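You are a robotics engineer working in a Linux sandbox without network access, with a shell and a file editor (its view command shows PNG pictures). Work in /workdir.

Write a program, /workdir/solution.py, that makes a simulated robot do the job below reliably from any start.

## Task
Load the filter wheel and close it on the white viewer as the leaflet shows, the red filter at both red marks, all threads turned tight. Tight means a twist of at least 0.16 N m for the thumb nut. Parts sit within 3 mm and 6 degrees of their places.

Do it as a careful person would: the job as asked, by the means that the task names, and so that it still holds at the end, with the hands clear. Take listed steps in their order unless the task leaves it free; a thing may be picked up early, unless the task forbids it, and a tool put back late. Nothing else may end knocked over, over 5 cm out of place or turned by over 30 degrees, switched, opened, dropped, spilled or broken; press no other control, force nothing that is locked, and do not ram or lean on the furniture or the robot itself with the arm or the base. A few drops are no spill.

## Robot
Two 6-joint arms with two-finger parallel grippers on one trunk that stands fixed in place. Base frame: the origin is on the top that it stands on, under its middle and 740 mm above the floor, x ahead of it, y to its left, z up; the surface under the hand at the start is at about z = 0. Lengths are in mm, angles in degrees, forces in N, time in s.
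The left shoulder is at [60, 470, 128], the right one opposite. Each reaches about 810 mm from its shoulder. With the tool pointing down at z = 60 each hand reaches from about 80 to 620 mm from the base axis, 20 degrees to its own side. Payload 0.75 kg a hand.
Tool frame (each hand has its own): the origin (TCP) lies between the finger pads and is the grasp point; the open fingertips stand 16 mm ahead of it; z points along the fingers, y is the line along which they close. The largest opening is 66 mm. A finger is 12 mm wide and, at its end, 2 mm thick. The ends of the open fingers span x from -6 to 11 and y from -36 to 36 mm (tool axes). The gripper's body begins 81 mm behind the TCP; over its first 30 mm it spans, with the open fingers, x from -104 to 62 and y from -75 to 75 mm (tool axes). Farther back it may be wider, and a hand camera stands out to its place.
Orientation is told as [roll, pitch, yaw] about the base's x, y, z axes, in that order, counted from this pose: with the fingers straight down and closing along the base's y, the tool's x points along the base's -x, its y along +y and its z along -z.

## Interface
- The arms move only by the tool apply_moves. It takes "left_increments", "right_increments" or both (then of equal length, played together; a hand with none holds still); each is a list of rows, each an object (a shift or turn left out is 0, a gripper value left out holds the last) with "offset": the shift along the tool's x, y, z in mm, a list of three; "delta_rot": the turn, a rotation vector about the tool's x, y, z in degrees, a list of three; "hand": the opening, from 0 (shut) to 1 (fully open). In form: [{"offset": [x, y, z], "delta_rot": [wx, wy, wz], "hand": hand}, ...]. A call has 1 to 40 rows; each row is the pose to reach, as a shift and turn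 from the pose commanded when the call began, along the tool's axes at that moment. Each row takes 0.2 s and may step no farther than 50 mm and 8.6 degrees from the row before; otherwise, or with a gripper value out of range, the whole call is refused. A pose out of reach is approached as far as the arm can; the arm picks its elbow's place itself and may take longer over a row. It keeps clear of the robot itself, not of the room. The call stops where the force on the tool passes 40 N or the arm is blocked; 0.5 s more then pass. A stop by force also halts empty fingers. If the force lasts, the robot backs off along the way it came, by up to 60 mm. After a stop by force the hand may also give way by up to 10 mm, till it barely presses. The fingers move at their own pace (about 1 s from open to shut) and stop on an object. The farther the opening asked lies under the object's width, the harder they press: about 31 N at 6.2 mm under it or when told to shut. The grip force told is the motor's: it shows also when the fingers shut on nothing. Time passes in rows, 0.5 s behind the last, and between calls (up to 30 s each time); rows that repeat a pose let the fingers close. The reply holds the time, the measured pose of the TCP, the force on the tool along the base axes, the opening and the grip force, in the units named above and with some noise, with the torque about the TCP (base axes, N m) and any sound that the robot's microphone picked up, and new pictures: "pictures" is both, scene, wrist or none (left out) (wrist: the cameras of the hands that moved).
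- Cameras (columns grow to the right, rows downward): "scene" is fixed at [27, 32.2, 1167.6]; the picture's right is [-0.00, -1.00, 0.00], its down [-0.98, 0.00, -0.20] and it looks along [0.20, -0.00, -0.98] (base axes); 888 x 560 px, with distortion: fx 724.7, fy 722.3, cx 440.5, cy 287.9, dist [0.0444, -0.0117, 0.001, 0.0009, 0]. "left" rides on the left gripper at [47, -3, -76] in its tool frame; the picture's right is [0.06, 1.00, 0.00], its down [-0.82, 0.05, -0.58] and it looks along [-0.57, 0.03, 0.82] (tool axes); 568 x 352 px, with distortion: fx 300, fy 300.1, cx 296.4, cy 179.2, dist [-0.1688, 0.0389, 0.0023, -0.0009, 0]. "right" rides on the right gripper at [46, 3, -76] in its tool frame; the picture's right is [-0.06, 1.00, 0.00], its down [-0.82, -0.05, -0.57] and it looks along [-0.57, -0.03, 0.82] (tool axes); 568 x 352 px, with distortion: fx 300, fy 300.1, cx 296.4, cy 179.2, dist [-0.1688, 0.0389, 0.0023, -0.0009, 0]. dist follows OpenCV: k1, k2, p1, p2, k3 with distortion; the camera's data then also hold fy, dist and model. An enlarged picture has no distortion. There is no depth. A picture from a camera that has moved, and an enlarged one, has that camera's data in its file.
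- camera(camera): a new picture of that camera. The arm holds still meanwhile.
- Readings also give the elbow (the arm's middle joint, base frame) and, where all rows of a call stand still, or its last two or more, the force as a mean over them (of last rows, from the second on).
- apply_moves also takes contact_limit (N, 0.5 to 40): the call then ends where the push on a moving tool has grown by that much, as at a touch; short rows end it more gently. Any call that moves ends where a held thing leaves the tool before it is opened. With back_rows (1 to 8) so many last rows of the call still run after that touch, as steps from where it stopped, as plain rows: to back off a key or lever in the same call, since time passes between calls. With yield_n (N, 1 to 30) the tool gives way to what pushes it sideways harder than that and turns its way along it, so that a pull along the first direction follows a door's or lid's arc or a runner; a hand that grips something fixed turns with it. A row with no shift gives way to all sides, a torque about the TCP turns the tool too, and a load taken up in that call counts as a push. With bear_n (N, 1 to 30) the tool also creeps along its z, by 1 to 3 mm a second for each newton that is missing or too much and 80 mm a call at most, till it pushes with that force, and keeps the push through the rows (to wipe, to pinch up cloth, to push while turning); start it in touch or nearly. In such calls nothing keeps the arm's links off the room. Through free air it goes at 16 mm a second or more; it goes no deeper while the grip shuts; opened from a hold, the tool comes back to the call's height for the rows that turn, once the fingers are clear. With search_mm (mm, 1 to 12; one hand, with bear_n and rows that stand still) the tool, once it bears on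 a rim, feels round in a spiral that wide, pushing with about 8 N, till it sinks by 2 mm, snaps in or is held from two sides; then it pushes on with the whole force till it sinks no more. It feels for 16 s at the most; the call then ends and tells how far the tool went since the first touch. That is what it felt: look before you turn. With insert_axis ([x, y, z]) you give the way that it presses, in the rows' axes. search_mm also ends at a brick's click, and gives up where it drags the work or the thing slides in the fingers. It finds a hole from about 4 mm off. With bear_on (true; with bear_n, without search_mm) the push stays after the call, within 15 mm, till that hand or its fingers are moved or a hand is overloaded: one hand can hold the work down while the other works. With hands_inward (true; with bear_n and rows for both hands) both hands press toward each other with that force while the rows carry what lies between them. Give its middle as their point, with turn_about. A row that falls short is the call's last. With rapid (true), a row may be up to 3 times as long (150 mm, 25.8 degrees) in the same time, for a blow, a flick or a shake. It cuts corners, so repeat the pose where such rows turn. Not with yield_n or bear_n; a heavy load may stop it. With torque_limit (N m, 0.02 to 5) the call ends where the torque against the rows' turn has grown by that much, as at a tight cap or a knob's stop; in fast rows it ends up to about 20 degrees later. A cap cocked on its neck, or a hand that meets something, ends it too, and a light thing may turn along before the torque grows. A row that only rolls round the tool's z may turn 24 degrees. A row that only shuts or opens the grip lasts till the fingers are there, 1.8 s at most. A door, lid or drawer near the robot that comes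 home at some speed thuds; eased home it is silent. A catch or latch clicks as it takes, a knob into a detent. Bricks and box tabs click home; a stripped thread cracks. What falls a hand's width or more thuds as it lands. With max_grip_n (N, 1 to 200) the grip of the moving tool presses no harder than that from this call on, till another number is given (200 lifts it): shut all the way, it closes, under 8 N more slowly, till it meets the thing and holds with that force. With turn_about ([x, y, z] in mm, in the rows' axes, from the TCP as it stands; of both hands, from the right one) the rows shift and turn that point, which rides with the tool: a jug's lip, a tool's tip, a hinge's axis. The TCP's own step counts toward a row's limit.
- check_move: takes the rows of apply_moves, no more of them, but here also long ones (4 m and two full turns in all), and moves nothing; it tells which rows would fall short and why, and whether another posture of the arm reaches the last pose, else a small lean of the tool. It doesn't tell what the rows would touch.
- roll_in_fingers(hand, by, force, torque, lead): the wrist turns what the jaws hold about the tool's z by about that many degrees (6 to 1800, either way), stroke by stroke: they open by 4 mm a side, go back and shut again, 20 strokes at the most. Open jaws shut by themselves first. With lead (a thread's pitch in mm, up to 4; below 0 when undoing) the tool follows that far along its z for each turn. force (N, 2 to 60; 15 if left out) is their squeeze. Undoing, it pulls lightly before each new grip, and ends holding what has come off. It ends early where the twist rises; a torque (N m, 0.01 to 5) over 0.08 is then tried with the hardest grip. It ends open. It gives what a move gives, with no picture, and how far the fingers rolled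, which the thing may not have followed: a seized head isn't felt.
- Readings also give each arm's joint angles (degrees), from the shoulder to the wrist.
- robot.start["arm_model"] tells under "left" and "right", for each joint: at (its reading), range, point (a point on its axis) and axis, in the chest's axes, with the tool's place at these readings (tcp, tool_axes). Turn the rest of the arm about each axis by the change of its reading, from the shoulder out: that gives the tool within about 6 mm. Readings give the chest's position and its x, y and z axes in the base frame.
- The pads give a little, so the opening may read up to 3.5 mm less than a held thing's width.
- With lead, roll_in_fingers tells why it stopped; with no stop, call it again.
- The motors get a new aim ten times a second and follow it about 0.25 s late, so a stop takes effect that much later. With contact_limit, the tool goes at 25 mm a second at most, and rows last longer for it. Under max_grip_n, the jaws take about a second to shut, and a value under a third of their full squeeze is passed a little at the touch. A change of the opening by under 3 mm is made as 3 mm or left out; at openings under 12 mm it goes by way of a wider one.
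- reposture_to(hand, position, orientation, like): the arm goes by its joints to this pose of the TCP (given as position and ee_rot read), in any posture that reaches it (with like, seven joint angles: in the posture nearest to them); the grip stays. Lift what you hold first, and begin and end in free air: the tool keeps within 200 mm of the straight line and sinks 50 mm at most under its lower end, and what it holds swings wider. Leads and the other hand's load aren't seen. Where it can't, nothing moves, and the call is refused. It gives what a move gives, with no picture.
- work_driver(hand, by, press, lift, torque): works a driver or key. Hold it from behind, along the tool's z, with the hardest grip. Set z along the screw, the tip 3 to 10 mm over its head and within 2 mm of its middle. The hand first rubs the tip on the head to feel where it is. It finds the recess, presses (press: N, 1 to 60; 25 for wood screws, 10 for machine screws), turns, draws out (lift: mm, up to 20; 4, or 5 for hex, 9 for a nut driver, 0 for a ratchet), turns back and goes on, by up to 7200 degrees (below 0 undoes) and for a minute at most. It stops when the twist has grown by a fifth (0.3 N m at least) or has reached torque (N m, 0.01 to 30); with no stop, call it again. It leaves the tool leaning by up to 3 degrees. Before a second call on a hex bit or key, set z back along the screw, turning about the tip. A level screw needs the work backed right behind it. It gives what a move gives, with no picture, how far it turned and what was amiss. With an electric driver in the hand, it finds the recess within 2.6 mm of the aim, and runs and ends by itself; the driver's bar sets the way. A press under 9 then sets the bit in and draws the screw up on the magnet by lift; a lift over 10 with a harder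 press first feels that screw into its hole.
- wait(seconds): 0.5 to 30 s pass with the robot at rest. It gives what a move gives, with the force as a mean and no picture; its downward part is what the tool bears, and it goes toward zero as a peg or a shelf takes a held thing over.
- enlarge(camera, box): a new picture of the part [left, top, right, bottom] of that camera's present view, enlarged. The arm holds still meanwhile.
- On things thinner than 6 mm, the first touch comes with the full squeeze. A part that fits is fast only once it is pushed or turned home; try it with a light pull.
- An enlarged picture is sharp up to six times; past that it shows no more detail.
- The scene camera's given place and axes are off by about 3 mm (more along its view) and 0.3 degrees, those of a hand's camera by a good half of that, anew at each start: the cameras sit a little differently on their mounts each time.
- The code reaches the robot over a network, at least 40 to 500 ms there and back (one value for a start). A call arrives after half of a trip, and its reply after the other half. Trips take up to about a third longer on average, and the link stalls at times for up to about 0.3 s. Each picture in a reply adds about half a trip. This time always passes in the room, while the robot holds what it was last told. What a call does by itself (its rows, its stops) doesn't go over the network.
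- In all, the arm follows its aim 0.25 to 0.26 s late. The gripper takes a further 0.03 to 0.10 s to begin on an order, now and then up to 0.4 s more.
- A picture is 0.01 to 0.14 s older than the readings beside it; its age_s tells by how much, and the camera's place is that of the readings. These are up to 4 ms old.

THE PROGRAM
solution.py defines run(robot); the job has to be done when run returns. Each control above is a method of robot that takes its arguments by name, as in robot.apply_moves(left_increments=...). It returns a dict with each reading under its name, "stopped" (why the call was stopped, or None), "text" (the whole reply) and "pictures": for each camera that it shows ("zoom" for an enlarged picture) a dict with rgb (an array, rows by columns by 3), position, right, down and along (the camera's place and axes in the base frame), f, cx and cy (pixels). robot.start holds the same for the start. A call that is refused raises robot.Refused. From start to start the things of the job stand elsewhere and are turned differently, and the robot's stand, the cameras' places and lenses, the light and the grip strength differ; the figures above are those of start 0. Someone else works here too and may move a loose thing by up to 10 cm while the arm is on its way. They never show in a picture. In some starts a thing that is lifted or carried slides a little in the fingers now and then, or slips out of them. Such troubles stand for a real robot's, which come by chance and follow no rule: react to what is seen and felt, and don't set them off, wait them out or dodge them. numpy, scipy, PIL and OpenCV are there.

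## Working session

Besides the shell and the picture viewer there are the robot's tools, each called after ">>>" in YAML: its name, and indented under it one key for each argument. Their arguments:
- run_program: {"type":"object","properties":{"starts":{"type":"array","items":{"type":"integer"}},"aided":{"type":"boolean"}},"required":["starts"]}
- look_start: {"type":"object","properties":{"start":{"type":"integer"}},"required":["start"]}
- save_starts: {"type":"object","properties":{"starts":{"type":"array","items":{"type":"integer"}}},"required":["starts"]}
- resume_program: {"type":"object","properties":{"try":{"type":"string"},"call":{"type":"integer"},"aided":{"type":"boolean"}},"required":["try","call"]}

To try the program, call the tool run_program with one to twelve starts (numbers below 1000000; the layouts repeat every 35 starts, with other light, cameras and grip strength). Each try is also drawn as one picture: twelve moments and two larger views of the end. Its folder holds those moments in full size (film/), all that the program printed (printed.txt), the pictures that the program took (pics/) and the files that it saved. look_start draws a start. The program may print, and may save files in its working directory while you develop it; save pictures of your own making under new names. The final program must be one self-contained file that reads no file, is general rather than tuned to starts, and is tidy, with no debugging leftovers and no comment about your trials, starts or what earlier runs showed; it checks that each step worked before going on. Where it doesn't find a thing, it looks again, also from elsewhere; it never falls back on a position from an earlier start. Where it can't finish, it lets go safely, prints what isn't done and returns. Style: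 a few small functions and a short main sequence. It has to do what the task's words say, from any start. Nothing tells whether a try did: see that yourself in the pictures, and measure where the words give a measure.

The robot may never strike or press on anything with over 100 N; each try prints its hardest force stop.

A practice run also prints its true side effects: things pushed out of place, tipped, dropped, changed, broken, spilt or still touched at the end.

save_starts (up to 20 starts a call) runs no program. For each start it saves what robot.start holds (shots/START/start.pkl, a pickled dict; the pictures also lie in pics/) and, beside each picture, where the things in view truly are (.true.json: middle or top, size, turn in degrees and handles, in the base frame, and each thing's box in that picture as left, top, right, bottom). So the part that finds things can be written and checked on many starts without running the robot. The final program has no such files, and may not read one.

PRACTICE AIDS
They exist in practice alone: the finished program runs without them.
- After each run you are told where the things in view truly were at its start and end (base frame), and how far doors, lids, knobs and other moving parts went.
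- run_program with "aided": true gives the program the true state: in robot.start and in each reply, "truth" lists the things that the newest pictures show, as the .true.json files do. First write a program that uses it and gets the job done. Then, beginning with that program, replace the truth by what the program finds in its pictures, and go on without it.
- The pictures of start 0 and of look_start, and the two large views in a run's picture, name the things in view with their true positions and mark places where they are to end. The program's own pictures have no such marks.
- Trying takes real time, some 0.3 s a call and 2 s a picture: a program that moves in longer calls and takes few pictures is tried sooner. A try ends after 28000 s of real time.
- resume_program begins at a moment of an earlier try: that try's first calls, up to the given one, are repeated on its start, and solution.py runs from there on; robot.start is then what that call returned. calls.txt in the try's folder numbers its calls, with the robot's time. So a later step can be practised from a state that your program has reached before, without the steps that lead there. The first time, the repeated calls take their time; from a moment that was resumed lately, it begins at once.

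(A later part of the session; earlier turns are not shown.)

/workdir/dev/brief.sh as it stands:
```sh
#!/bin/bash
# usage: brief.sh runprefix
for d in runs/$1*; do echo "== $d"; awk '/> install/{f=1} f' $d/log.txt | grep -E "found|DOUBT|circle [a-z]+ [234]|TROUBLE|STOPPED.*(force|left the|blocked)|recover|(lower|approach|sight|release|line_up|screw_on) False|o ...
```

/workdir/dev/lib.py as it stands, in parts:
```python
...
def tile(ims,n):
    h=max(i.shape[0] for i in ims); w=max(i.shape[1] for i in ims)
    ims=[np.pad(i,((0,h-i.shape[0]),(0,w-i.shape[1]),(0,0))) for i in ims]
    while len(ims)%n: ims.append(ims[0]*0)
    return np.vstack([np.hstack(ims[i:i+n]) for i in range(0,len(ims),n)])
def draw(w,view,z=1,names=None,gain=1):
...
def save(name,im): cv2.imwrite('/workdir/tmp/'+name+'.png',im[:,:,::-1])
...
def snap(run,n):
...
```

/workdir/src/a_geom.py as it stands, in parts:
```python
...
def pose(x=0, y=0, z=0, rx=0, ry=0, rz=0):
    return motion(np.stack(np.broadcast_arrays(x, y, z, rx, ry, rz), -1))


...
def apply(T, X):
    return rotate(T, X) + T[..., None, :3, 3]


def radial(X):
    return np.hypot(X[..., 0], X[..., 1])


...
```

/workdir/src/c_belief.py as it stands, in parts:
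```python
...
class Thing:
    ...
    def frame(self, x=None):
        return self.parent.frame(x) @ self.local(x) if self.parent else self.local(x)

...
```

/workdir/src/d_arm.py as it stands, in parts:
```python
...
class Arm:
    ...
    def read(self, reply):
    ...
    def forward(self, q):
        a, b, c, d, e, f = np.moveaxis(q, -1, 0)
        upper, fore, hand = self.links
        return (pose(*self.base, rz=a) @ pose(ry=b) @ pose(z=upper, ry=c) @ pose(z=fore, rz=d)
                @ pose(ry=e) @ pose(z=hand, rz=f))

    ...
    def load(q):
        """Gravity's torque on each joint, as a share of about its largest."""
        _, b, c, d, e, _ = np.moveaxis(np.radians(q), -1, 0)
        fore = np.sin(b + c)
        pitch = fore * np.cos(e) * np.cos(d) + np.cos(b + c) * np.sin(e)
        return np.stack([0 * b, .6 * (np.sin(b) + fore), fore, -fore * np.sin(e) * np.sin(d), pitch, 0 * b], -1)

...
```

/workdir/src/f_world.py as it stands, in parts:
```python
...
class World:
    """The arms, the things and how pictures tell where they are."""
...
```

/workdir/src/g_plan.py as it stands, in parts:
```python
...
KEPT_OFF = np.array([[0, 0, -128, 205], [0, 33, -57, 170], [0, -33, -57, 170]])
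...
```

```bash
cd /workdir && dev/brief.sh 035 80 20; awk '/> install.*cover/{f=1} f' runs/035_start123/log.txt | grep -v " mv " | cut -c1-190 | head -50
```

```text
== runs/035_start120
50 c18 < sight False|57 c21 v15 found viewer [292.3 -22.6 0. ] 154|154 c102 > waystation yellow|225 c148 < lower False|456 c352 > waystation nut
0.1 3.7 3.6 4.6 5.7 5.7 5.2 -0.2 -0.5 -0.5 -0.6
== runs/035_start121
75 c46 circle wheel 2|246 c175 circle purple 2|318 c219 < approach False|322 c222 v79 found orange [ 460. -421.5 -0. ] -13|422 c287 circle cover 2
0.1 1.0 -2.3 0.1 -3.4 -1.3 2.6 0.3 2.2 -0.2 -0.1
== runs/035_start122
421 c283 circle cover 2
0.2 -0.2 4.6 5.5 3.0 3.1 4.2 -0.4 -0.2 -0.2 -0.4
== runs/035_start123
89 c63 > waystation blue|197 c137 circle yellow 2|200 c139 circle yellow 3|203 c141 circle yellow 4|207 c143 < lower False|224 c161 circle yellow 2|227 c163 < lower False|243 c180 circle yellow 2|246 c182 circle yellow 3|250 c184 circle yellow 4|253 c186 < lower False|268 c202 circle yellow 2|271 c204 circle yellow 3|275 c206 circle yellow 4|278 c208 < lower False|280 c209 > recover yellow|282 c210 > waystation yellow|338 c247 v93 found red [ 247.8 -507.8 0.1] 15|340 c248 < approach False|406 c303 circle purple 2
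-0.2 -2.0 -6.1 -3.9 -11.0 -7.7 -8.3 0.5
== runs/035_start124
225 c158 v57 found red [ 311.5 -352.2 -0. ] -2|228 c159 < approach False
-0.1 -1.7 0.2 1.0 2.1 2.4 0.7 0.7 0.7 0.7 0.5
== runs/035_start125
395 c281 > waystation nut
-0.2 -0.9 2.8 3.2 -4.4 -2.5 -1.0 -0.1 -0.1 -0.1 -0.1
== runs/035_start126
236 c170 circle purple 2|360 c276 > waystation nut
-0.2 -5.1 -7.1 -6.7 -3.1 -4.5 -4.6 -0.1 0.1 0.1 -0.1
== runs/035_start127
79 c42 v17 found blue [432.2 505.2 -0. ] 3|82 c43 < approach False|127 c75 > waystation yellow|152 c78 TEXT left hand out of reach, approached as far as the arm can: row 8 (ro|153 c80 TEXT left hand out of reach, approached as far as the arm can: row 1 (ro|160 c85 < approach False|166 c88 TEXT left hand out of reach, approached as far as the arm can: row 8 (ro|168 c90 TEXT left hand out of reach, approached as far as the arm can: row 1 (ro|178 c100 TEXT left hand out of reach, approached as far as the arm can: row 1 (r|182 c102 < approach False|187 c105 TEXT left hand out of reach, approached as far as the arm can: row 7 (r|189 c107 TEXT left hand out of reach, approached as far as the arm can: row 1 (r|195 c112 < approach False|201 c115 TEXT left hand out of reach, approached as far as the arm can: row 8 (r|202 c117 TEXT left hand out of reach, approached as far as the arm can: row 1 (r|209 c122 < approach False|214 c126 > recover yellow|214 c126 > waystation yellow|237 c133 TEXT left hand out of reach, approached as far as the arm can: row 6 (r|239 c135 < approach False
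-0.1 0.1 -0.4 -8.8 -7.0 -9.0 -9.4 0.1 1.1 1.1 1.0
== runs/035_start128
91 c53 < approach False|93 c55 v25 found blue [300.6 430.2 -0. ] -9|157 c109 circle yellow 2|391 c287 < sight False|394 c289 v109 found nut [358.2 495.4 -0. ] -3|400 c292 DOUBT left|400 c292 < sight False|403 c294 v111 found nut [363. 492. 0.] 0|409 c297 DOUBT left|409 c297 < sight False|412 c299 v113 found nut [361.5 492.4 0. ] 3|418 c302 DOUBT left|418 c302 < sight False|421 c304 v115 found nut [359.5 493.2 0. ] 3|427 c307 DOUBT left|427 c307 < sight False|430 c309 v117 found nut [360.8 492.9 0. ] 3|436 c312 DOUBT left|436 c312 < sight False|436 c312 TROUBLE the nut could not be picked up
-0.2 -2.6 -4.4 -5.9 -0.5 -1.0 -1.4 0.3 -1.7 -0.0 -0.0
== runs/035_start129
69 c38 circle wheel 2|318 c256 > waystation nut|393 c301 circle nut 2
-0.0 1.9 0.1 -2.7 -2.8 -2.5 -1.1 0.1 -0.2 -0.2 0.0
== runs/035_start130
132 c87 v36 found yellow [297.9 409.6 -0. ] 10|134 c88 < approach False|136 c90 DOUBT left|136 c90 v37 found yellow [341.7 408.7 -0. ] 16|136 c90 < sight False
0.0 -3.1 -5.5 -4.0 -3.4 -3.6 -3.5 -0.3 1.3 0.4 0.4
== runs/035_start131
156 c105 circle yellow 2|410 c270 circle cover 2
-0.1 1.0 1.9 5.3 5.4 5.9 8.1 0.1 3.1 0.2 0.2
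520 c380  > install cover wheel
520 c380   > seated cover wheel
520 c380   < seated False
520 c380   > sight right cover
531 c383    v143 cov 0.85/3/w0.69/b2 [-0.3  0.5  1.6  0.2 -0.1 -0.1]
531 c383   < sight True
531 c383   > approach right cover
533 c385    v144 cov 0.90/1/w0.57/b3 [-0.5  0.6  0.  -0.1  0.  -0. ]
533 c385    settle 0 [ 0.9  1.5  1.  -0.5 -0.1 -0.1]
535 c387    v145 cov 0.86/0/w0.53/b3 [-0.3  0.1 -0.2 -0.1 -0.  -0.1]
535 c387    settle 0 [-0.1  0.2 -1.1 -0.2 -0.2  0.2]
535 c387   < approach True
535 c387   > pick_up right cover
535 c387    > clasp right cover
537 c388    width 42.6 q [ 40.7  23.8 104.7   3.   40.7   1.1]
538 c390    v146 cov 0.89/1/w0.48/b6 [-0.5  0.8 -0.6  0.  -0.1 -0.2]
540 c391   > carry cover wheel
540 c391    > sight right wheel
543 c392     STOPPED stopped in row 6 (right hand): the held thing left the tool; the commanded pose is now the measured one
543 c392     TEXT stopped in row 6 (right hand): the held thing left the tool; the commanded pose is now the measured one
543 c392     TROUBLE a move was stopped: stopped in row 6 (right hand): the held thing left the tool; the commanded pose is now the measured one
543 c392    TROUBLE a move was stopped: stopped in row 6 (right hand): the held thing left the tool; the commanded pose is now the measured one
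543 c392   > recover cover
551 c395   v147 whe 0.93/0/w0.37/b0 | lea 0.89/1/w0.89/b0 | pur 1.00/0/w0.64/b0 | red 0.90/0/w0.59/b0 | gre 1.00/0/w0.67/b0 | ora 1.00/0/w0.65/b0 | nut 0.93/0/w0.77/b0 | vie 0.65/1/w0.33/b0
551 c396   v148 whe 0.85/2/w0.33/b0 | lea 0.75/0/w0.32/b0 | lea 0.75/0/w0.32/b5 | lea 0.75/0/w0.32/b6 | pur 1.00/0/w0.65/b0 | red 1.00/0/w0.65/b0 | gre 1.00/0/w0.66/b0 | yel 1.00/0/w0.65/b0 
551 c397   v149 whe 0.83/2/w0.32/b0 | lea 1.00/0/w0.25/b0 | pur 1.00/0/w0.66/b0 | red 1.00/0/w0.67/b0 | gre 1.00/0/w0.66/b0 | yel 1.00/0/w0.65/b0 | ora 1.00/0/w0.65/b0 | blu 1.00/0/w0.58/b0 
551 c398   v150 whe 0.98/1/w0.09/b0 | gre 1.00/0/w0.34/b0 | nut 0.78/0/w0.65/b0 | nut 0.78/0/w0.63/b2 | nut 0.78/0/w0.63/b3 | vie 0.98/1/w0.16/b0
551 c399   v151 whe 0.71/1/w0.22/b0 | whe 0.70/0/w0.21/b2 | whe 0.69/0/w0.22/b4 | lea 0.71/0/w0.18/b0 | lea 0.71/0/w0.18/b6 | lea 0.71/0/w0.18/b7 | pur 1.00/0/w0.67/b0 | red 1.00/0/w0.65/b0 
551 c400   v152 whe 0.78/2/w0.30/b0 | whe 0.76/1/w0.31/b2 | whe 0.77/1/w0.31/b4 | lea 0.83/0/w0.43/b0 | pur 1.00/0/w0.66/b0 | red 1.00/0/w0.65/b0 | gre 1.00/0/w0.65/b0 | yel 1.00/0/w0.65/b0 
551 c401   v153 whe 0.77/2/w0.30/b0 | whe 0.74/1/w0.31/b3 | whe 0.76/1/w0.30/b5 | lea 1.00/0/w0.33/b0 | pur 0.92/0/w0.60/b0 | red 1.00/0/w0.67/b0 | gre 1.00/0/w0.65/b0 | yel 1.00/0/w0.66/b0 
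551 c402   v154 
551 c403   v155 
573 c405   v156 
573 c406   v157 
578 c408   v158 whe 0.93/0/w0.37/b0 | lea 0.71/1/w0.71/b0 | lea 0.70/0/w0.70/b5 | lea 0.71/0/w0.71/b5 | pur 0.95/0/w0.61/b0 | red 0.81/0/w0.53/b0 | gre 0.91/0/w0.61/b0 | ora 1.00/0/w0.65/b0 
578 c409   v159 whe 0.87/1/w0.34/b0 | lea 0.90/0/w0.38/b0 | pur 1.00/0/w0.65/b0 | red 1.00/0/w0.65/b0 | gre 1.00/0/w0.66/b0 | yel 1.00/0/w0.65/b0 | ora 1.00/0/w0.65/b0 | blu 1.00/0/w0.61/b0 
578 c410   v160 whe 0.84/1/w0.33/b0 | lea 1.00/0/w0.25/b0 | pur 1.00/0/w0.66/b0 | red 1.00/0/w0.67/b0 | gre 1.00/0/w0.66/b0 | yel 1.00/0/w0.67/b0 | ora 1.00/0/w0.65/b0 | blu 1.00/0/w0.58/b0 
578 c411   v161 whe 1.00/1/w0.09/b0 | gre 1.00/0/w0.34/b0 | nut 0.78/0/w0.66/b0 | nut 0.80/0/w0.69/b2 | nut 0.78/0/w0.63/b3 | vie 0.98/0/w0.16/b0
578 c412   v162 whe 0.73/1/w0.22/b0 | whe 0.73/0/w0.22/b2 | whe 0.75/0/w0.23/b4 | lea 1.00/0/w0.25/b0 | pur 1.00/0/w0.65/b0 | red 1.00/0/w0.64/b0 | gre 1.00/0/w0.66/b0 | yel 1.00/0/w0.66/b0 
578 c413   v163 whe 0.81/1/w0.32/b0 | lea 0.80/0/w0.41/b0 | lea 0.80/0/w0.41/b7 | lea 0.80/0/w0.41/b9 | pur 1.00/0/w0.66/b0 | red 1.00/0/w0.65/b0 | gre 1.00/0/w0.65/b0 | yel 1.00/0/w0.65/b0 
578 c414   v164 whe 0.78/2/w0.31/b0 | whe 0.79/1/w0.32/b3 | whe 0.78/1/w0.31/b5 | lea 1.00/0/w0.32/b0 | pur 0.94/0/w0.62/b0 | red 0.98/0/w0.65/b0 | gre 1.00/0/w0.65/b0 | yel 1.00/0/w0.66/b0 
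578 c415   v165 whe 0.86/7/w0.28/b1 | lea 1.00/1/w0.18/b0 | ora 1.00/0/w0.65/b0 | gre 1.00/0/w0.53/b0 | blu 1.00/0/w0.67/b0 | yel 1.00/0/w0.67/b0 | red 0.96/0/w0.64/b0 | vie 0.42/0/w0.15/b0
578 c416   v166 whe 0.92/1/w0.36/b1 | lea 1.00/0/w0.23/b0 | pur 0.81/0/w0.53/b0 | red 0.78/0/w0.54/b0 | red 0.93/1/w0.66/b2 | red 0.93/0/w0.67/b3 | gre 0.88/0/w0.59/b0 | yel 0.96/0/w0.65/b0 
602 c418   v167 
602 c419   v168 
607 c421   v169 whe 0.92/0/w0.37/b0 | lea 0.66/0/w0.66/b0 | lea 0.67/0/w0.67/b5 | lea 0.67/0/w0.67/b5 | pur 0.95/0/w0.61/b0 | red 0.81/0/w0.53/b0 | gre 0.91/0/w0.61/b0 | ora 1.00/0/w0.65/b0 
607 c422   v170 whe 0.84/1/w0.33/b0 | lea 0.85/0/w0.36/b0 | pur 1.00/0/w0.65/b0 | red 1.00/0/w0.65/b0 | gre 1.00/0/w0.66/b0 | yel 1.00/0/w0.65/b0 | ora 1.00/0/w0.65/b0 | blu 1.00/0/w0.61/b0 
607 c423   v171 whe 0.82/0/w0.32/b0 | lea 0.90/0/w0.23/b0 | pur 1.00/0/w0.66/b0 | red 1.00/0/w0.66/b0 | gre 1.00/0/w0.66/b0 | yel 1.00/0/w0.69/b0 | ora 1.00/0/w0.65/b0 | blu 1.00/0/w0.58/b0 
607 c424   v172 whe 1.00/1/w0.09/b0 | gre 1.00/0/w0.34/b0 | nut 0.78/0/w0.65/b0 | nut 0.78/0/w0.66/b2 | nut 0.78/0/w0.67/b3 | vie 0.98/0/w0.16/b0
607 c425   v173 whe 0.81/1/w0.25/b0 | lea 0.86/0/w0.21/b0 | pur 1.00/0/w0.65/b0 | red 1.00/0/w0.64/b0 | gre 1.00/0/w0.66/b0 | yel 1.00/0/w0.66/b0 | ora 1.00/0/w0.65/b0 | vie 0.67/0/w0.23/b0
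```

View /workdir/runs/035_start123/film.png

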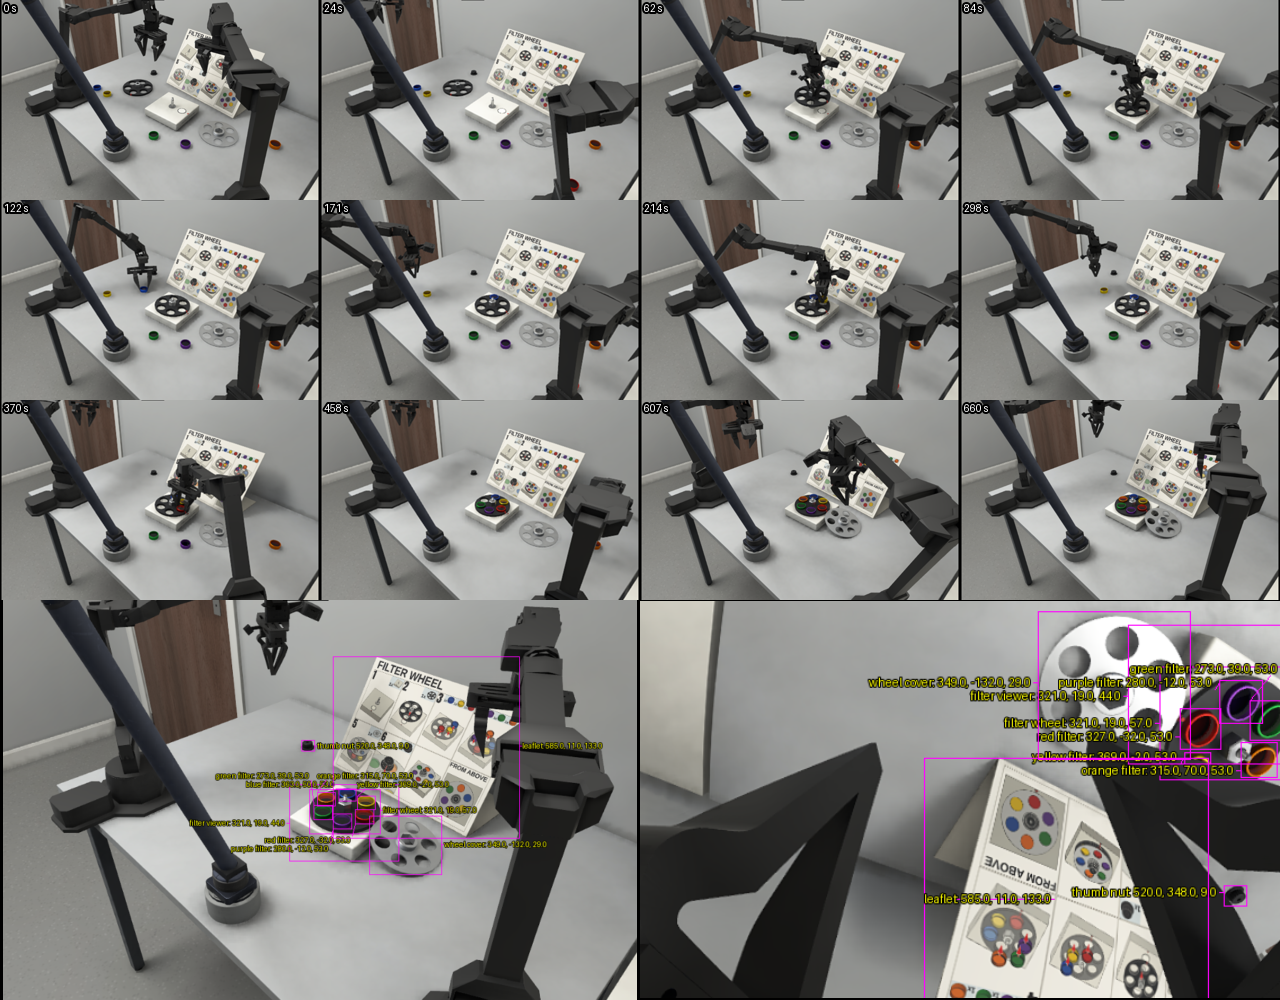

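```bash
cd /workdir && for d in runs/0{19,2[0-8],3[145]}_start*; do [ -f $d/log.txt ] || continue; if grep -q DROPPING $d/log.txt; then continue; fi; echo -n "."; awk -v d=$d '/> install/{n=$5} /STOPPED.*left the tool/{print "\n" d, n, $1; c=1} c&&/found/{print "   ", $0; c=0}' $d/log.txt | cut -c1-110 | tr '\n' ' ' | sed 's/ runs/\nruns/g'; done; echo; ls -d runs/0{19,2[0-8],3[145]}_start* | wc -l
```

```text
.
runs/019_start0 nut 616     642 c420    v142 found viewer [307.5  29.3  -0. ] -172 
runs/019_start0 nut 672 
runs/019_start0 nut 695 .
runs/019_start14 nut 477     544 c407    v173 found viewer [282.3  19.   -0. ] -18 
runs/019_start14 nut 574     645 c476    TROUBLE not found: nut .
runs/019_start3 nut 432     459 c274    v101 found viewer [278.8  56.8   0.1] 96 
runs/019_start3 nut 482     569 c338    TROUBLE not found: nut .
runs/019_start4 nut 530 
runs/019_start4 nut 592 .....
runs/020_start43 nut 442     450 c392    v152 found nut [ 442.7 -226.7   -0. ] -109 ...................
runs/024_start60 cover 360     369 c252   v89 found cover [ 387.1 -197.3    0. ] -11 ....
runs/024_start64 red 212     219 c149   v62 found red [ 174.8 -351.7   -0. ] 13 
runs/024_start64 nut 591 ..........
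runs/026_start69 nut 715     737 c506   v168 found viewer [376.1  -1.5   0. ] 16 ...............
runs/028_start94 wheel 74     104 c49   v30 found wheel [352.2 204.9  -0. ] 95 ......
runs/031_start101 wheel 62     71 c27   v15 found wheel [307.5 256.1  -0. ] 179 
runs/031_start101 green 406     414 c245   v92 found green [237.8  66.3  46. ] 164 .
runs/031_start102 blue 90     101 c68   v26 found blue [284.4 -16.4  44.6] 150 ........
runs/031_start110 blue 129     137 c86   v43 found blue [304.4 114.1  -0. ] -1 
runs/031_start110 yellow 200     209 c133   v59 found yellow [337.5 159.9  -0. ] 174 
runs/031_start110 purple 382     387 c258   v103 found purple [ 446.6 -441.1    0. ] 109 
runs/031_start110 purple 419     430 c280   v111 found purple [233.5 -35.9  42.7] -157 ....
runs/034_start102 wheel 47     53 c25   v10 found wheel [372.9 200.2  -0. ] 70 ....
runs/034_start113 cover 344     351 c268   v103 found cover [ 365.1 -266.8    0. ] -2 ...
runs/034_start116 red 238     338 c185   TROUBLE not found: red .......
runs/035_start123 cover 543     658 c445   TROUBLE not found: cover ........
98
```

```bash
cd /workdir && awk '$1>=120 && $1<=300' runs/035_start127/log.txt | grep -v " mv " | cut -c1-210 | sed -E 's/ +/ /g' | head -40; grep -n "approach\|clasp\|width" runs/035_start127/log.txt | sed -n 14,60p | cut -c1-100 | sed -E 's/ +/ /g' | paste -sd'|'
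```

```text
120 c71 v26 blu 1.00/0/w0.51/b1 [0. 0.1 0. 0.4 0.1 0. ] | whe 0.91/4/w0.22/b4 [ 0.1 -0.4 0.3 -0.6 -0.3 -0.4] | vie 0.74/0/w0.08/b1 [ 0. 0.1 0. 0.1 0. -0. ]
120 c71 misfit blue [0.3 0.1] [ 0.2 0.2 -0.4 0.2 1.4 -0. ]
120 c71 < lower True
120 c71 > release blue wheel
120 c71 > let_go left blue
127 c75 v27 blu 0.98/0/w0.68/b4 | whe 0.95/1/w0.43/b2 [-0.1 0.2 0.3 0.2 -0. -0.2] | vie 0.91/1/w0.22/b1 [-0. 0.3 -0.2 0.1 -0.1 -0. ]
127 c75 < release True
127 c75 > seated blue wheel
127 c75 misfit blue [ 0.3 -0.1] [ 0.2 0.2 -0.2 0.1 0.3 20. ]
127 c75 < seated True
127 c75 wheelyaw 0.1
127 c75 > install yellow wheel
127 c75 > seated yellow wheel
127 c75 < seated False
127 c75 > waystation yellow
127 c75 > sight left yellow
148 c77 v28 yel 1.00/0/w1.00/b4 [-0.2 -0.5 -0.3 0.1 -0.1 -5.5]
148 c77 < sight True
148 c77 > approach left yellow
152 c78 TEXT left hand out of reach, approached as far as the arm can: row 8 (row 8: the arm would meet the robot's body; short by 11.0 mm and 0.0 degrees)
152 c79 v29 yel 1.00/1/w0.87/b4 [-1.2 0.2 -0.8 0.2 -0.1 0.9]
153 c80 TEXT left hand out of reach, approached as far as the arm can: row 1 (row 1: the arm would meet the robot's body; short by 11.0 mm and 1.0 degrees)
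155 c81 TEXT left hand out of reach, approached as far as the arm can: row 1 (row 1: the arm would meet the robot's body; short by 10.0 mm and 1.0 degrees)
156 c82 TEXT left hand out of reach, approached as far as the arm can: row 1 (row 1: the arm would meet the robot's body; short by 10.0 mm and 1.0 degrees)
157 c83 TEXT left hand out of reach, approached as far as the arm can: row 1 (row 1: the arm would meet the robot's body; short by 10.0 mm and 1.0 degrees)
158 c84 TEXT left hand out of reach, approached as far as the arm can: row 1 (row 1: the arm would meet the robot's body; short by 10.0 mm and 1.0 degrees)
158 c84 settle 5 [-5. 0.9 -8.8 0.1 -0.3 1. ]
160 c85 < approach False
160 c85 > sight left yellow
162 c87 v30 yel 1.00/1/w1.00/b2 [-0.8 0.6 0.1 0.1 0. -0.6]
162 c87 < sight True
162 c87 > approach left yellow
166 c88 TEXT left hand out of reach, approached as far as the arm can: row 8 (row 8: the arm would meet the robot's body; short by 10.0 mm and 0.0 degrees)
166 c89 v31 yel 0.99/0/w0.98/b3 [ 0.3 -0.3 -0.2 0.1 -0.1 -0.7]
168 c90 TEXT left hand out of reach, approached as far as the arm can: row 1 (row 1: the arm would meet the robot's body; short by 10.0 mm and 1.0 degrees)
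169 c91 TEXT left hand out of reach, approached as far as the arm can: row 1 (row 1: the arm would meet the robot's body; short by 11.0 mm and 1.0 degrees)
170 c92 TEXT left hand out of reach, approached as far as the arm can: row 1 (row 1: the arm would meet the robot's body; short by 10.0 mm and 1.0 degrees)
171 c93 TEXT left hand out of reach, approached as far as the arm can: row 1 (row 1: the arm would meet the robot's body; short by 11.0 mm and 1.0 degrees)
172 c94 TEXT left hand out of reach, approached as far as the arm can: row 1 (row 1: the arm would meet the robot's body; short by 10.0 mm and 1.0 degrees)
172 c94 settle 5 [-3. 0.2 -9.5 -0.5 -0.1 -0.4]
163:155 c81 TEXT left hand out of reach, approached as far as the arm can: row 1 (row 1: the arm |165:156 c82 TEXT left hand out of reach, approached as far as the arm can: row 1 (row 1: the arm |167:157 c83 TEXT left hand out of reach, approached as far as the arm can: row 1 (row 1: the arm |169:158 c84 TEXT left hand out of reach, approached as far as the arm can: row 1 (row 1: the arm |173:160 c85 < approach False|178:162 c87 > approach left yellow|179:166 c88 TEXT left hand out of reach, approached as far as the arm can: row 8 (row 8: the arm |182:168 c90 TEXT left hand out of reach, approached as far as the arm can: row 1 (row 1: the arm |184:169 c91 TEXT left hand out of reach, approached as far as the arm can: row 1 (row 1: the arm |186:170 c92 TEXT left hand out of reach, approached as far as the arm can: row 1 (row 1: the arm |188:171 c93 TEXT left hand out of reach, approached as far as the arm can: row 1 (row 1: the arm |190:172 c94 TEXT left hand out of reach, approached as far as the arm can: row 1 (row 1: the arm |193:173 c95 TEXT left hand out of reach, approached as far as the arm can: row 1 (row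 1: the arm |196:175 c97 TEXT left hand out of reach, approached as far as the arm can: row 1 (row 1: the arm |198:176 c98 TEXT left hand out of reach, approached as far as the arm can: row 1 (row 1: the arm |200:177 c99 TEXT left hand out of reach, approached as far as the arm can: row 1 (row 1: the arm |202:178 c100 TEXT left hand out of reach, approached as far as the arm can: row 1 (row 1: the arm|204:180 c101 TEXT left hand out of reach, approached as far as the arm can: row 1 (row 1: the arm|208:182 c102 < approach False|213:184 c104 > approach left yellow|214:187 c105 TEXT left hand out of reach, approached as far as the arm can: row 7 (row 7: the arm|217:189 c107 TEXT left hand out of reach, approached as far as the arm can: row 1 (row 1: the arm|219:190 c108 TEXT left hand out of reach, approached as far as the arm can: row 1 (row 1: the arm|221:191 c109 TEXT left hand out of reach, approached as far as the arm can: row 1 (row 1: the arm|223:192 c110 TEXT left hand out of reach, approached as far as the arm can: row 1 (row 1: the arm|225:194 c111 TEXT left hand out of reach, approached as far as the arm can: row 1 (row 1: the arm|229:195 c112 < approach False|234:197 c114 > approach left yellow|235:201 c115 TEXT left hand out of reach, approached as far as the arm can: row 8 (row 8: the arm|238:202 c117 TEXT left hand out of reach, approached as far as the arm can: row 1 (row 1: the arm|240:204 c118 TEXT left hand out of reach, approached as far as the arm can: row 1 (row 1: the arm|242:205 c119 TEXT left hand out of reach, approached as far as the arm can: row 1 (row 1: the arm|244:206 c120 TEXT left hand out of reach, approached as far as the arm can: row 1 (row 1: the arm|246:207 c121 TEXT left hand out of reach, approached as far as the arm can: row 1 (row 1: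 the arm|250:209 c122 < approach False|275:234 c132 > approach left yellow|276:237 c133 TEXT left hand out of reach, approached as far as the arm can: row 6 (row 6: the arm|280:239 c135 < approach False|290:265 c142 > approach left yellow|291:268 c143 TEXT left hand out of reach, approached as far as the arm can: row 7 (row 7: the arm|296:271 c145 < approach False|306:297 c152 > approach left yellow|307:300 c153 TEXT left hand out of reach, approached as far as the arm can: row 7 (row 7: the arm|310:302 c155 TEXT left hand out of reach, approached as far as the arm can: row 2 (row 2: the arm|312:303 c156 TEXT left hand out of reach, approached as far as the arm can: row 1 (row 1: the arm|314:304 c157 TEXT left hand out of reach, approached as far as the arm can: row 1 (row 1: the arm|316:305 c158 TEXT left hand out of reach, approached as far as the arm can: row 1 (row 1: the arm
```

```bash
cd /workdir && awk '$1>=145 && $1<=520' runs/035_start127/log.txt | grep -E "> (approach|waystation|put_aside|pick_up|recover|install)|settle|width|TROUBLE|DOUBT|found" | sed -E 's/ +/ /g' | cut -c1-80 | paste -sd'|' | cut -c1-2500; cat > /tmp/q.py <<'EOF'
exec(open('/workdir/dev/lib.py').read())
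for n in (29,31,33,36,38):
    w,v=snap('035_start127',n); a=w.arms[0]; t=w.things['yellow']
    T=a.forward(a.q); g=inv(t.frame())@a.frame()
    print(n,a.q,T[:3,3],'thing',t.frame()[:3,3],'foot',norm(apply(T,KEPT_OFF[:,:3])-a.base*[1,1,0],axis=-1)-KEPT_OFF[:,3],'tilt',np.degrees(np.arccos(-T[2,2])).round(), 'dir',T[:3,2], 'x',T[:3,0])
EOF
python3 /tmp/q.py; ls dev
```

```text
148 c77 > approach left yellow|158 c84 settle 5 [-5. 0.9 -8.8 0.1 -0.3 1. ]|162 c87 > approach left yellow|172 c94 settle 5 [-3. 0.2 -9.5 -0.5 -0.1 -0.4]|180 c101 settle 5 [-14.8 -0.1 -28.4 -0.7 -0.2 -0.6]|184 c104 > approach left yellow|194 c111 settle 5 [-19.8 2.6 -26.3 0.1 -0.4 0.4]|197 c114 > approach left yellow|207 c121 settle 5 [ -6.2 -0.1 -11.6 0.2 0. -0.1]|214 c126 > recover yellow|214 c126 > waystation yellow|234 c132 > approach left yellow|250 c138 v43 found yellow [115.9 348.4 -0. ] -3|265 c142 > approach left yellow|268 c144 DOUBT left|281 c148 v46 found yellow [116.9 349.3 -0. ] 4|297 c152 > approach left yellow|306 c159 settle 5 [-21.9 0.7 -27.7 0.3 -0.2 0. ]|310 c162 > recover yellow|310 c162 > waystation yellow|322 c164 > approach left yellow|332 c171 settle 5 [-32.8 -0.8 -40.1 0.3 -0.2 0.2]|337 c176 > approach left yellow|340 c178 DOUBT left|354 c182 v55 found yellow [117.1 348.5 -0. ] 6|369 c186 > approach left yellow|372 c188 DOUBT left|385 c192 v58 found yellow [118. 348.8 -0. ] 8|401 c196 > approach left yellow|404 c198 DOUBT left|417 c202 v61 found yellow [118.3 348.9 -0. ] -4|433 c206 > approach left yellow|436 c208 DOUBT left|439 c209 > recover yellow|450 c212 v64 found yellow [118.4 349.2 -0. ] -18|450 c212 > waystation yellow|492 c226 > recover yellow|492 c226 > waystation yellow|508 c228 > approach left yellow|518 c231 settle 1 [ 0.9 -0.2 1.6 -0.1 0.1 0.2]|520 c233 settle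 0 [-0.7 0.9 -1.1 -0.2 -0.1 -0.1]|520 c233 > pick_up left yellow
29 [-50.49   0.78 131.91 -10.65  75.06 166.  ] [117.82 343.97  56.02] thing [116.06 348.21  -0.01] foot [50.35 39.1  12.3 ] tilt 29.0 dir [-0.43  0.24 -0.87] x [ 0.74 -0.46 -0.49]
31 [-50.25   1.21 131.88 -10.39  74.53 165.86] [119.82 343.87  54.12] thing [114.8  348.67  -0.07] foot [50.   38.86 12.28] tilt 29.0 dir [-0.42  0.24 -0.87] x [ 0.75 -0.45 -0.48]
33 [-36.59  17.69 100.61 -10.13  99.76 166.47] [228.52 301.88 122.53] thing [115.04 347.97  -0.08] foot [179.04 159.91 139.96] tilt 39.0 dir [-0.59  0.22 -0.77] x [ 0.72 -0.28 -0.63]
36 [-51.54   0.7  131.52  -9.74  75.54 165.38] [118.32 344.07  57.52] thing [114.06 348.24  -0.08] foot [52.28 39.86 14.45] tilt 29.0 dir [-0.41  0.26 -0.87] x [ 0.74 -0.47 -0.48]
38 [-36.82  17.24 100.72 -10.11  99.9  166.38] [227.12 301.78 124.43] thing [114.25 348.11  -0.11] foot [179.27 160.05 140.13] tilt 39.0 dir [-0.59  0.23 -0.78] x [ 0.72 -0.29 -0.63]
an1.py
an10.py
an11.py
an12.py
an13.py
an14.py
an15.py
an16.py
an17.py
an18.py
an19.py
an2.py
an20.py
an21.py
an22.py
an23.py
an24.py
an25.py
an3.py
an30.py
an31.py
an32.py
an33.py
an34.py
an4.py
an5.py
an6.py
an7.py
an8.py
an9.py
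base.py
brief.sh
common.py
crop.py
drops.sh
geom.py
geom2.py
k1.py
kin0.py
lib.py
mkdrop.sh
mkres.py
sub.py
sv.py
sv2.py
t1.py
t10.py
t11.py
t12.py
t2.py
t3.py
t4.py
t5.py
t6.py
t7.py
t8.py
t9.py
tail_drop.py
v1.py
v2.py
v3.py
v4.py
vis0.py
```

```bash
cd /workdir && cat > dev/an40.py <<'EOF'
exec(open('/workdir/dev/lib.py').read())
import re,os
S=pickle.load(open('/workdir/shots/0/start.pkl','rb')); w=World(S); A={a.side:a for a in w.arms}
hit=[];free=[]
for d in sorted(glob.glob('/workdir/runs/0[23]*_start*')):
    if not os.path.exists(d+'/end.pkl') or int(d.split('/')[-1][:3])<24: continue
    try: moves=pickle.load(open(d+'/end.pkl','rb'))[0]
    except Exception: continue
    ts={(int(l.split()[0]),l.split()[3]) for l in open(d+'/log.txt') if "meet the robot" in l}
    for m in moves:
        side,q0,sl,goal,q,n,pr,t=m
        (hit if (int(f'{t:.0f}'),side) in ts and abs(q-goal).max()>.7 else free).append((d.split('/')[-1],side,q))
P=np.array([[0,0,-128],[0,33,-57],[0,-33,-57],[-104,0,-110],[-85,0,-81],[62,0,-76],[0,0,0],[0,75,-70],[0,-75,-70]])
def feat(side,q):
    a=A[side]; X=apply(a.forward(q),P); el=(pose(*a.base,rz=q[0])@pose(ry=q[1])@pose(z=a.links[0]))[:3,3]
    u=(el-a.base)/a.links[0]; s=((X-a.base)@u).clip(-128,a.links[0]); d=norm(X-a.base-s[:,None]*u,axis=1)
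    return norm(X-a.base*[1,1,0],axis=1),d
seen=set()
for r,side,q in hit:
    k=(r,tuple((q/4).round()))
    if k in seen: continue
    seen.add(k); f,d=feat(side,q); print(r[1:],side[0],q.round().astype(int),'foot',f.round().astype(int),'upper',d.round().astype(int))
F=np.array([feat(s,q) for r,s,q in free]); print(len(F),'free min',np.sort(F,0)[[0,3,10]].round())
EOF
python3 dev/an40.py | cut -c1-190
```

```text
24_start57 l [-65 -24 144  -1  60 -14] foot [231 175 189 292 260 155 149 188 215] upper [149 117 132 235 206  75  98 129 161]
24_start57 l [-66 -22 145  -1  56  15] foot [221 180 168 285 254 144 144 206 182] upper [144 129 115 232 204  70  97 157 129]
24_start57 l [-65 -23 146  -1  56  16] foot [220 180 167 285 254 144 144 206 180] upper [142 127 112 230 202  69  94 155 126]
24_start57 l [-51   0 131 -11  76 165] foot [259 213 185 234 205 241 153 248 191] upper [194 182 150 110 113 221 141 215 149]
24_start64 r [  28   -4  136   16   62 -138] foot [250 177 227 240 216 234 173 162 269] upper [190 145 203 159 157 211 161 116 244]
24_start85 l [  8 -18 145   0  54  13] foot [220 180 168 286 255 143 146 206 181] upper [148 135 121 238 211  75 105 162 134]
24_start85 l [  8 -21 143   0  59 -17] foot [233 177 192 294 263 158 152 188 219] upper [154 122 140 241 213  82 106 132 169]
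24_start88 l [-14 -18 145  -1  54 -14] foot [221 168 182 287 256 144 147 181 209] upper [150 123 138 241 213  78 108 134 166]
24_start88 l [-14 -17 143  -1  57  15] foot [226 185 172 290 258 150 148 211 185] upper [154 141 126 244 216  81 110 168 137]
31_start105 l [ 23   4 129  -9  79 166] foot [263 213 190 240 210 243 152 246 199] upper [199 184 157 112 114 227 143 216 158]
31_start110 r [  50    5  130   15   78 -165] foot [259 184 217 242 213 238 156 185 254] upper [199 155 192 119 122 226 151 148 226]
35_start127 l [-50   1 132 -11  75 166] foot [255 209 182 230 201 238 150 243 188] upper [192 180 149 107 110 220 140 213 149]
35_start127 l [-50   1 132 -11  75 166] foot [254 208 181 228 200 238 149 243 187] upper [192 181 150 107 110 221 140 213 149]
35_start127 l [-45   5 127 -14  85 164] foot [273 226 195 264 234 242 161 262 199] upper [203 189 153 124 124 223 144 224 148]
35_start127 l [-52   1 132 -10  76 165] foot [257 210 184 231 203 240 150 244 191] upper [193 180 150 108 110 221 140 213 150]
35_start127 l [-44   2 126 -14  89 163] foot [284 235 206 280 249 248 169 270 210] upper [204 188 151 128 127 220 140 224 147]
35_start127 l [-41   4 125 -16  92 162] foot [284 236 206 286 255 244 170 272 209] upper [205 189 150 131 129 218 140 225 145]
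35_start127 l [-44   3 126 -14  89 163] foot [283 235 206 279 248 248 169 270 209] upper [205 190 153 128 127 222 143 225 148]
35_start127 l [-45   2 125 -13  90 163] foot [285 234 207 279 248 250 169 269 213] upper [205 188 153 127 126 222 140 223 150]
35_start127 l [-38   9 124 -18  93 163] foot [281 235 203 288 256 239 170 272 204] upper [207 192 152 134 132 220 145 229 145]
17221 free min [[[205. 164. 164. 180. 159. 124. 140. 150. 156.]
  [139. 112. 114.  89.  97.  65.  82. 116. 122.]]

 [[215. 170. 168. 185. 162. 135. 142. 163. 168.]
  [144. 122. 122.  92. 100.  68.  89. 118. 122.]]

 [[218. 173. 173. 196. 173. 138. 145. 169. 173.]
  [154. 131. 130.  97. 103.  82. 100. 133. 135.]]]
```

```bash
cd /workdir && cat >> dev/an40.py <<'EOF'
print('-----')
def g(side,q):
    a=A[side]; T=a.forward(q); X=apply(T,np.array([[0,0,0],[0,0,-30],[0,0,16]]))-a.base*[1,1,0]
    return np.r_[radial(X),X[0,2],np.degrees(np.arctan2(X[0,1],X[0,0]))*np.sign(a.base[1]),np.degrees(np.arccos(-T[2,2]))]
seen=set()
for r,side,q in hit:
    k=(r,tuple((q/4).round()))
    if k in seen: continue
    seen.add(k); print('H',r[1:],g(side,q).round().astype(int),round(q[5]))
G=np.array([g(s,q) for r,s,q in free]); seen=set()
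for i in np.argsort(G[:,0])[:150]:
    k=(free[i][0],tuple((G[i]/8).round()))
    if k in seen or G[i,0]>146: continue
    seen.add(k); print('F',free[i][0][1:],G[i].round().astype(int),round(free[i][2][5]))
EOF
python3 dev/an40.py | sed -n '/-----/,$p' | cut -c1-100 | paste - - | head -50
```

```text
-----	H 24_start57 [137 137 138  58 -65   1] -14
H 24_start57 [137 137 137  46 -67   1] 15	H 24_start57 [136 136 137  47 -66   1] 16
H 24_start57 [141 153 135  60 -66  29] 165	H 24_start64 [167 171 165  44 -45  19] -138
H 24_start85 [140 141 140  39   8   1] 13	H 24_start85 [141 142 141  55   7   1] -17
H 24_start88 [142 143 142  39 -14   1] -14	H 24_start88 [141 143 141  43 -15   3] 15
H 31_start105 [140 154 132  61  10  33] 166	H 31_start110 [145 158 139  57 -71  35] -165
H 35_start127 [139 151 132  56 -65  29] 166	H 35_start127 [139 151 133  54 -65  29] 166
H 35_start127 [141 155 134  78 -65  39] 164	H 35_start127 [139 151 132  58 -65  29] 165
H 35_start127 [140 154 132  96 -64  39] 163	H 35_start127 [139 154 131  99 -64  44] 162
H 35_start127 [141 156 134  94 -64  40] 163	H 35_start127 [139 154 132  96 -64  39] 163
H 35_start127 [141 157 134  94 -64  49] 163	F 24_start57 [108 107 109 128 -73   2] -22
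F 24_start57 [109 108 109 126 -61   1] 20	F 24_start85 [111 111 112 131  11   1] 18
F 24_start85 [112 112 112 129   3   0] -22	F 24_start88 [113 113 112 129 -11   1] 20
F 24_start88 [115 116 115 127 -10   2] 20	F 31_start105 [121 120 122 129 -27   3] -3
F 26_start68 [122 121 123 132 -57   3] -4	F 34_start113 [122 122 122 133 -38   2] 7
F 24_start60 [123 122 123 127 -50   0] -14	F 34_start113 [123 122 123 131 -37   4] 11
F 35_start121 [123 123 123 130  -1   1] -2	F 31_start105 [124 124 124 133 -35   1] -4
F 33_start103 [126 125 126 136 -59   3] -4	F 24_start83 [126 125 126 129 -38   2] 13
F 28_start94 [126 126 126 129  -6   2] 4	F 26_start70 [126 126 127 129 -36   1] 4
F 24_start82 [127 126 128 131  -1   3] 19	F 35_start130 [127 127 127 132 -51   0] -2
F 32_start103 [127 126 128 135 -59   3] -1	F 31_start103 [127 126 128 137 -59   3] -3
F 24_start59 [129 129 129 135  -3   1] 19	F 34_start117 [130 129 131 130  -3   4] 10
F 28_start98 [131 131 131 124  18   1] 3	F 35_start129 [132 132 132 127  -7   1] -2
F 24_start63 [132 132 133 131  19   1] -11	F 24_start85 [134 131 136 133 -13   7] -18
F 31_start104 [135 131 138 131 -66   9] 20	F 33_start105 [136 135 136 132 -38   1] 2
F 24_start57 [137 136 137 127 -66   2] 15	F 35_start127 [137 137 137  43 -67   0] 0
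F 34_start118 [138 137 138 130 -34   1] 4	F 33_start105 [138 151 132  43  10  28] 166
F 26_start92 [139 153 132  40 -64  34] 167	F 33_start105 [139 151 133  20  10  27] 166
F 35_start127 [139 154 132 125 -64  39] 162	F 35_start127 [139 151 133 125 -66  29] 163
F 24_start85 [139 139 139 131   7   0] 12	F 26_start71 [139 136 141 130 -16   6] -9
F 35_start127 [139 155 132 129 -64  44] 161	F 35_start127 [140 154 133 123 -65  39] 161
F 24_start57 [140 139 140 126 -66   1] -16	F 24_start88 [140 141 139  40 -15   3] -14
F 35_start120 [140 155 133  45   8  35] 166	F 26_start92 [140 155 133  22 -64  35] 167
F 24_start85 [140 141 140  43   8   1] 13	F 35_start127 [141 140 141  23 -66   1] 0
F 24_start57 [141 153 134  23 -64  29] 167	F 35_start123 [141 139 141 129 -16   4] -9
F 35_start127 [141 140 141  44 -66   2] 0	F 35_start127 [141 156 133 128 -64  45] 161
F 35_start123 [141 157 133  51 -15  42] 166	F 24_start57 [141 154 134  41 -64  30] 165
F 35_start127 [141 140 142 130 -66   2] 0	F 33_start105 [141 154 135  40  10  27] 165
F 35_start127 [142 157 134 129 -64  44] 161	F 24_start88 [142 143 141 127 -15   2] 16
F 31_start105 [142 155 134 120  10  32] 164	F 35_start127 [142 156 135 124 -65  39] 161
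F 24_start57 [142 154 135 130 -64  29] 162	F 26_start92 [142 156 135  43 -64  35] 166
F 26_start92 [142 156 135 129 -64  35] 162	F 24_start88 [142 143 141  44 -15   3] 16
F 24_start85 [142 142 142 131   7   0] -18	F 35_start120 [142 157 134  24   8  36] 168
F 26_start70 [143 155 136  41  11  28] 167	F 26_start70 [143 156 136  23  12  29] 169
F 35_start127 [143 157 136 126 -64  39] 161	F 33_start105 [143 155 137 127  10  27] 162
F 35_start120 [143 143 144 130 -15   1] -7	F 33_start111 [144 144 145 129 -49   1] 1
F 34_start110 [144 158 138  45 -72  40] -166	F 35_start120 [145 159 137  44   8  36] 166
F 32_start104 [145 143 146 128 -67   4] 21	F 35_start123 [145 161 136  28 -15  42] 167
F 35_start120 [145 160 137 132   8  36] 162	F 24_start85 [146 160 138  45  10  35] 166
F 35_start123 [146 144 147 128 -39   4] 7	F 34_start110 [146 160 139  26 -71  41] -167
```

```bash
cd /workdir && grep -E " v(41|42|44|45|53|54|56|57) " runs/035_start127/log.txt | cut -c1-170; grep -E " v(10[789]|11[0-9]|12[01]) |TROUBLE|> (recover|approach)" runs/035_start128/log.txt | sed -E 's/ +/ /g'| cut -c1-150 | tail -32; cat > /tmp/q.py <<'EOF'
exec(open('/workdir/dev/lib.py').read())
ims=[]
for r,n in (('035_start127',42),('035_start127',54),('035_start128',110),('035_start128',111)):
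    w,v=snap(r,n); ims.append(draw(w,v,1))
save('a',tile(ims,2))
EOF
python3 /tmp/q.py; grep -rh "check_move" dev/*.py | head -3 | cut -c1-200; grep -h -m3 "short by" runs/029*/log.txt runs/029*/printed.txt 2>/dev/null | head -3 | cut -c1-300
```

```text
234 c132    v41 yel 1.00/4/w1.02/b1 [ 1.6 -0.7 -0.4  0.  -0.  -0.1]
237 c134    v42 
265 c142    v44 yel 1.00/1/w1.02/b2 [-1.   0.3  0.4  0.1  0.1  4.1]
268 c144    v45 
337 c176    v53 yel 1.00/2/w0.98/b1
340 c178    v54 
369 c186    v56 yel 1.00/1/w1.02/b20 [-1.7 -4.1 -5.  -0.3 -0.3  5.4]
372 c188    v57 
237 c167 > approach right green
268 c193 > approach right orange
308 c223 > approach left wheel
333 c240 > approach right cover
371 c270 > approach left cover
386 c285 v107 cov 0.83/1/w0.63/b3 [-0.3 -0.3 0.4 0. 0.1 -0.1] | whe 0.90/0/w0.05/b0 [-0. -0. 0.1 0. 0. 0.1] | vie 0.96/1/w0.21/b1 [-0. -0.2 -0.2 0.1 0
391 c287 v108 nut 0.00/0/w0.00/b2 [ 0. 0. 0. -0. 0. 0.] | nut 0.00/0/w0.00/b4 [ 0. 0. 0. -0. 0. 0.] | nut 0.00/0/w0.00/b6 [ 0. 0. 0. -0. 0. -0.]
394 c289 v109 cov 0.91/0/w0.89/b0 | lea 1.00/0/w1.00/b0 | whe 0.98/0/w0.25/b0 | vie 0.58/0/w0.29/b0
394 c289 v109 found nut [358.2 495.4 -0. ] -3
400 c292 v110 nut 0.00/0/w0.00/b3 [ 0. 0. 0. 0. -0. 0.] | nut 0.00/0/w0.00/b4 [ 0. 0. 0. 0. -0. 0.] | nut 0.00/0/w0.00/b6 [ 0. 0. 0. 0. -0. 0.]
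403 c294 v111 cov 0.91/0/w0.89/b5 | lea 1.00/0/w1.00/b3 | whe 0.98/0/w0.24/b0 | vie 0.55/0/w0.28/b0
403 c294 v111 found nut [363. 492. 0.] 0
409 c297 v112 nut 0.00/0/w0.00/b22 [ 0. 0. 0. 0. -0. -0.] | nut 0.00/0/w0.00/b23 [ 0. 0. 0. 0. -0. -0.] | nut 0.00/0/w0.00/b23 [ 0. 0. 0. 0. -0. -0.]
412 c299 v113 cov 0.91/0/w0.90/b5 | lea 1.00/0/w1.00/b3 | whe 0.98/0/w0.25/b0 | vie 0.55/0/w0.28/b0
412 c299 v113 found nut [361.5 492.4 0. ] 3
418 c302 v114 nut 0.00/0/w0.00/b23 [ 0. 0. 0. 0. -0. -0.] | nut 0.00/0/w0.00/b23 [ 0. 0. 0. 0. -0. -0.] | nut 0.00/0/w0.00/b24 [ 0. 0. 0. -0. 0. -0.]
421 c304 v115 cov 0.91/0/w0.89/b5 | lea 1.00/0/w1.00/b3 | whe 0.98/0/w0.25/b0 | vie 0.58/0/w0.29/b0
421 c304 v115 found nut [359.5 493.2 0. ] 3
427 c307 v116 nut 0.00/0/w0.00/b22 [ 0. 0. 0. 0. 0. -0.] | nut 0.00/0/w0.00/b23 [ 0. 0. 0. -0. 0. -0.] | nut 0.00/0/w0.00/b23 [ 0. 0. 0. -0. 0. 0.]
430 c309 v117 cov 0.92/0/w0.90/b5 | lea 1.00/0/w1.00/b3 | whe 0.98/0/w0.25/b0 | vie 0.56/0/w0.29/b0
430 c309 v117 found nut [360.8 492.9 0. ] 3
436 c312 v118 nut 0.00/0/w0.00/b23 [ 0. 0. 0. 0. -0. 0.] | nut 0.00/0/w0.00/b23 [ 0. 0. 0. 0. -0. -0.] | nut 0.00/0/w0.00/b24 [ 0. 0. 0. -0. 0. 0.]
436 c312 TROUBLE the nut could not be picked up
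436 c312 > recover nut
439 c314 v119 cov 0.90/0/w0.89/b5 | lea 1.00/0/w1.00/b3 | whe 0.98/0/w0.25/b0 | vie 0.56/0/w0.29/b0
439 c314 v119 found nut [364.3 489. 0. ] 0
445 c317 v120 nut 0.00/0/w0.00/b23 [ 0. 0. 0. -0. 0. 0.] | nut 0.00/0/w0.00/b23 [0. 0. 0. 0. 0. 0.] | nut 0.00/0/w0.00/b23 [ 0. 0. 0. 0. -0. -0.]
448 c319 v121 cov 0.91/0/w0.89/b5 | lea 1.00/0/w1.00/b3 | whe 0.98/0/w0.24/b0 | vie 0.56/0/w0.29/b0
448 c319 v121 found nut [369.9 490.5 0. ] -3
491 c342 TROUBLE the nut could not be picked up
491 c342 > recover nut
564 c387 > approach left nut
```

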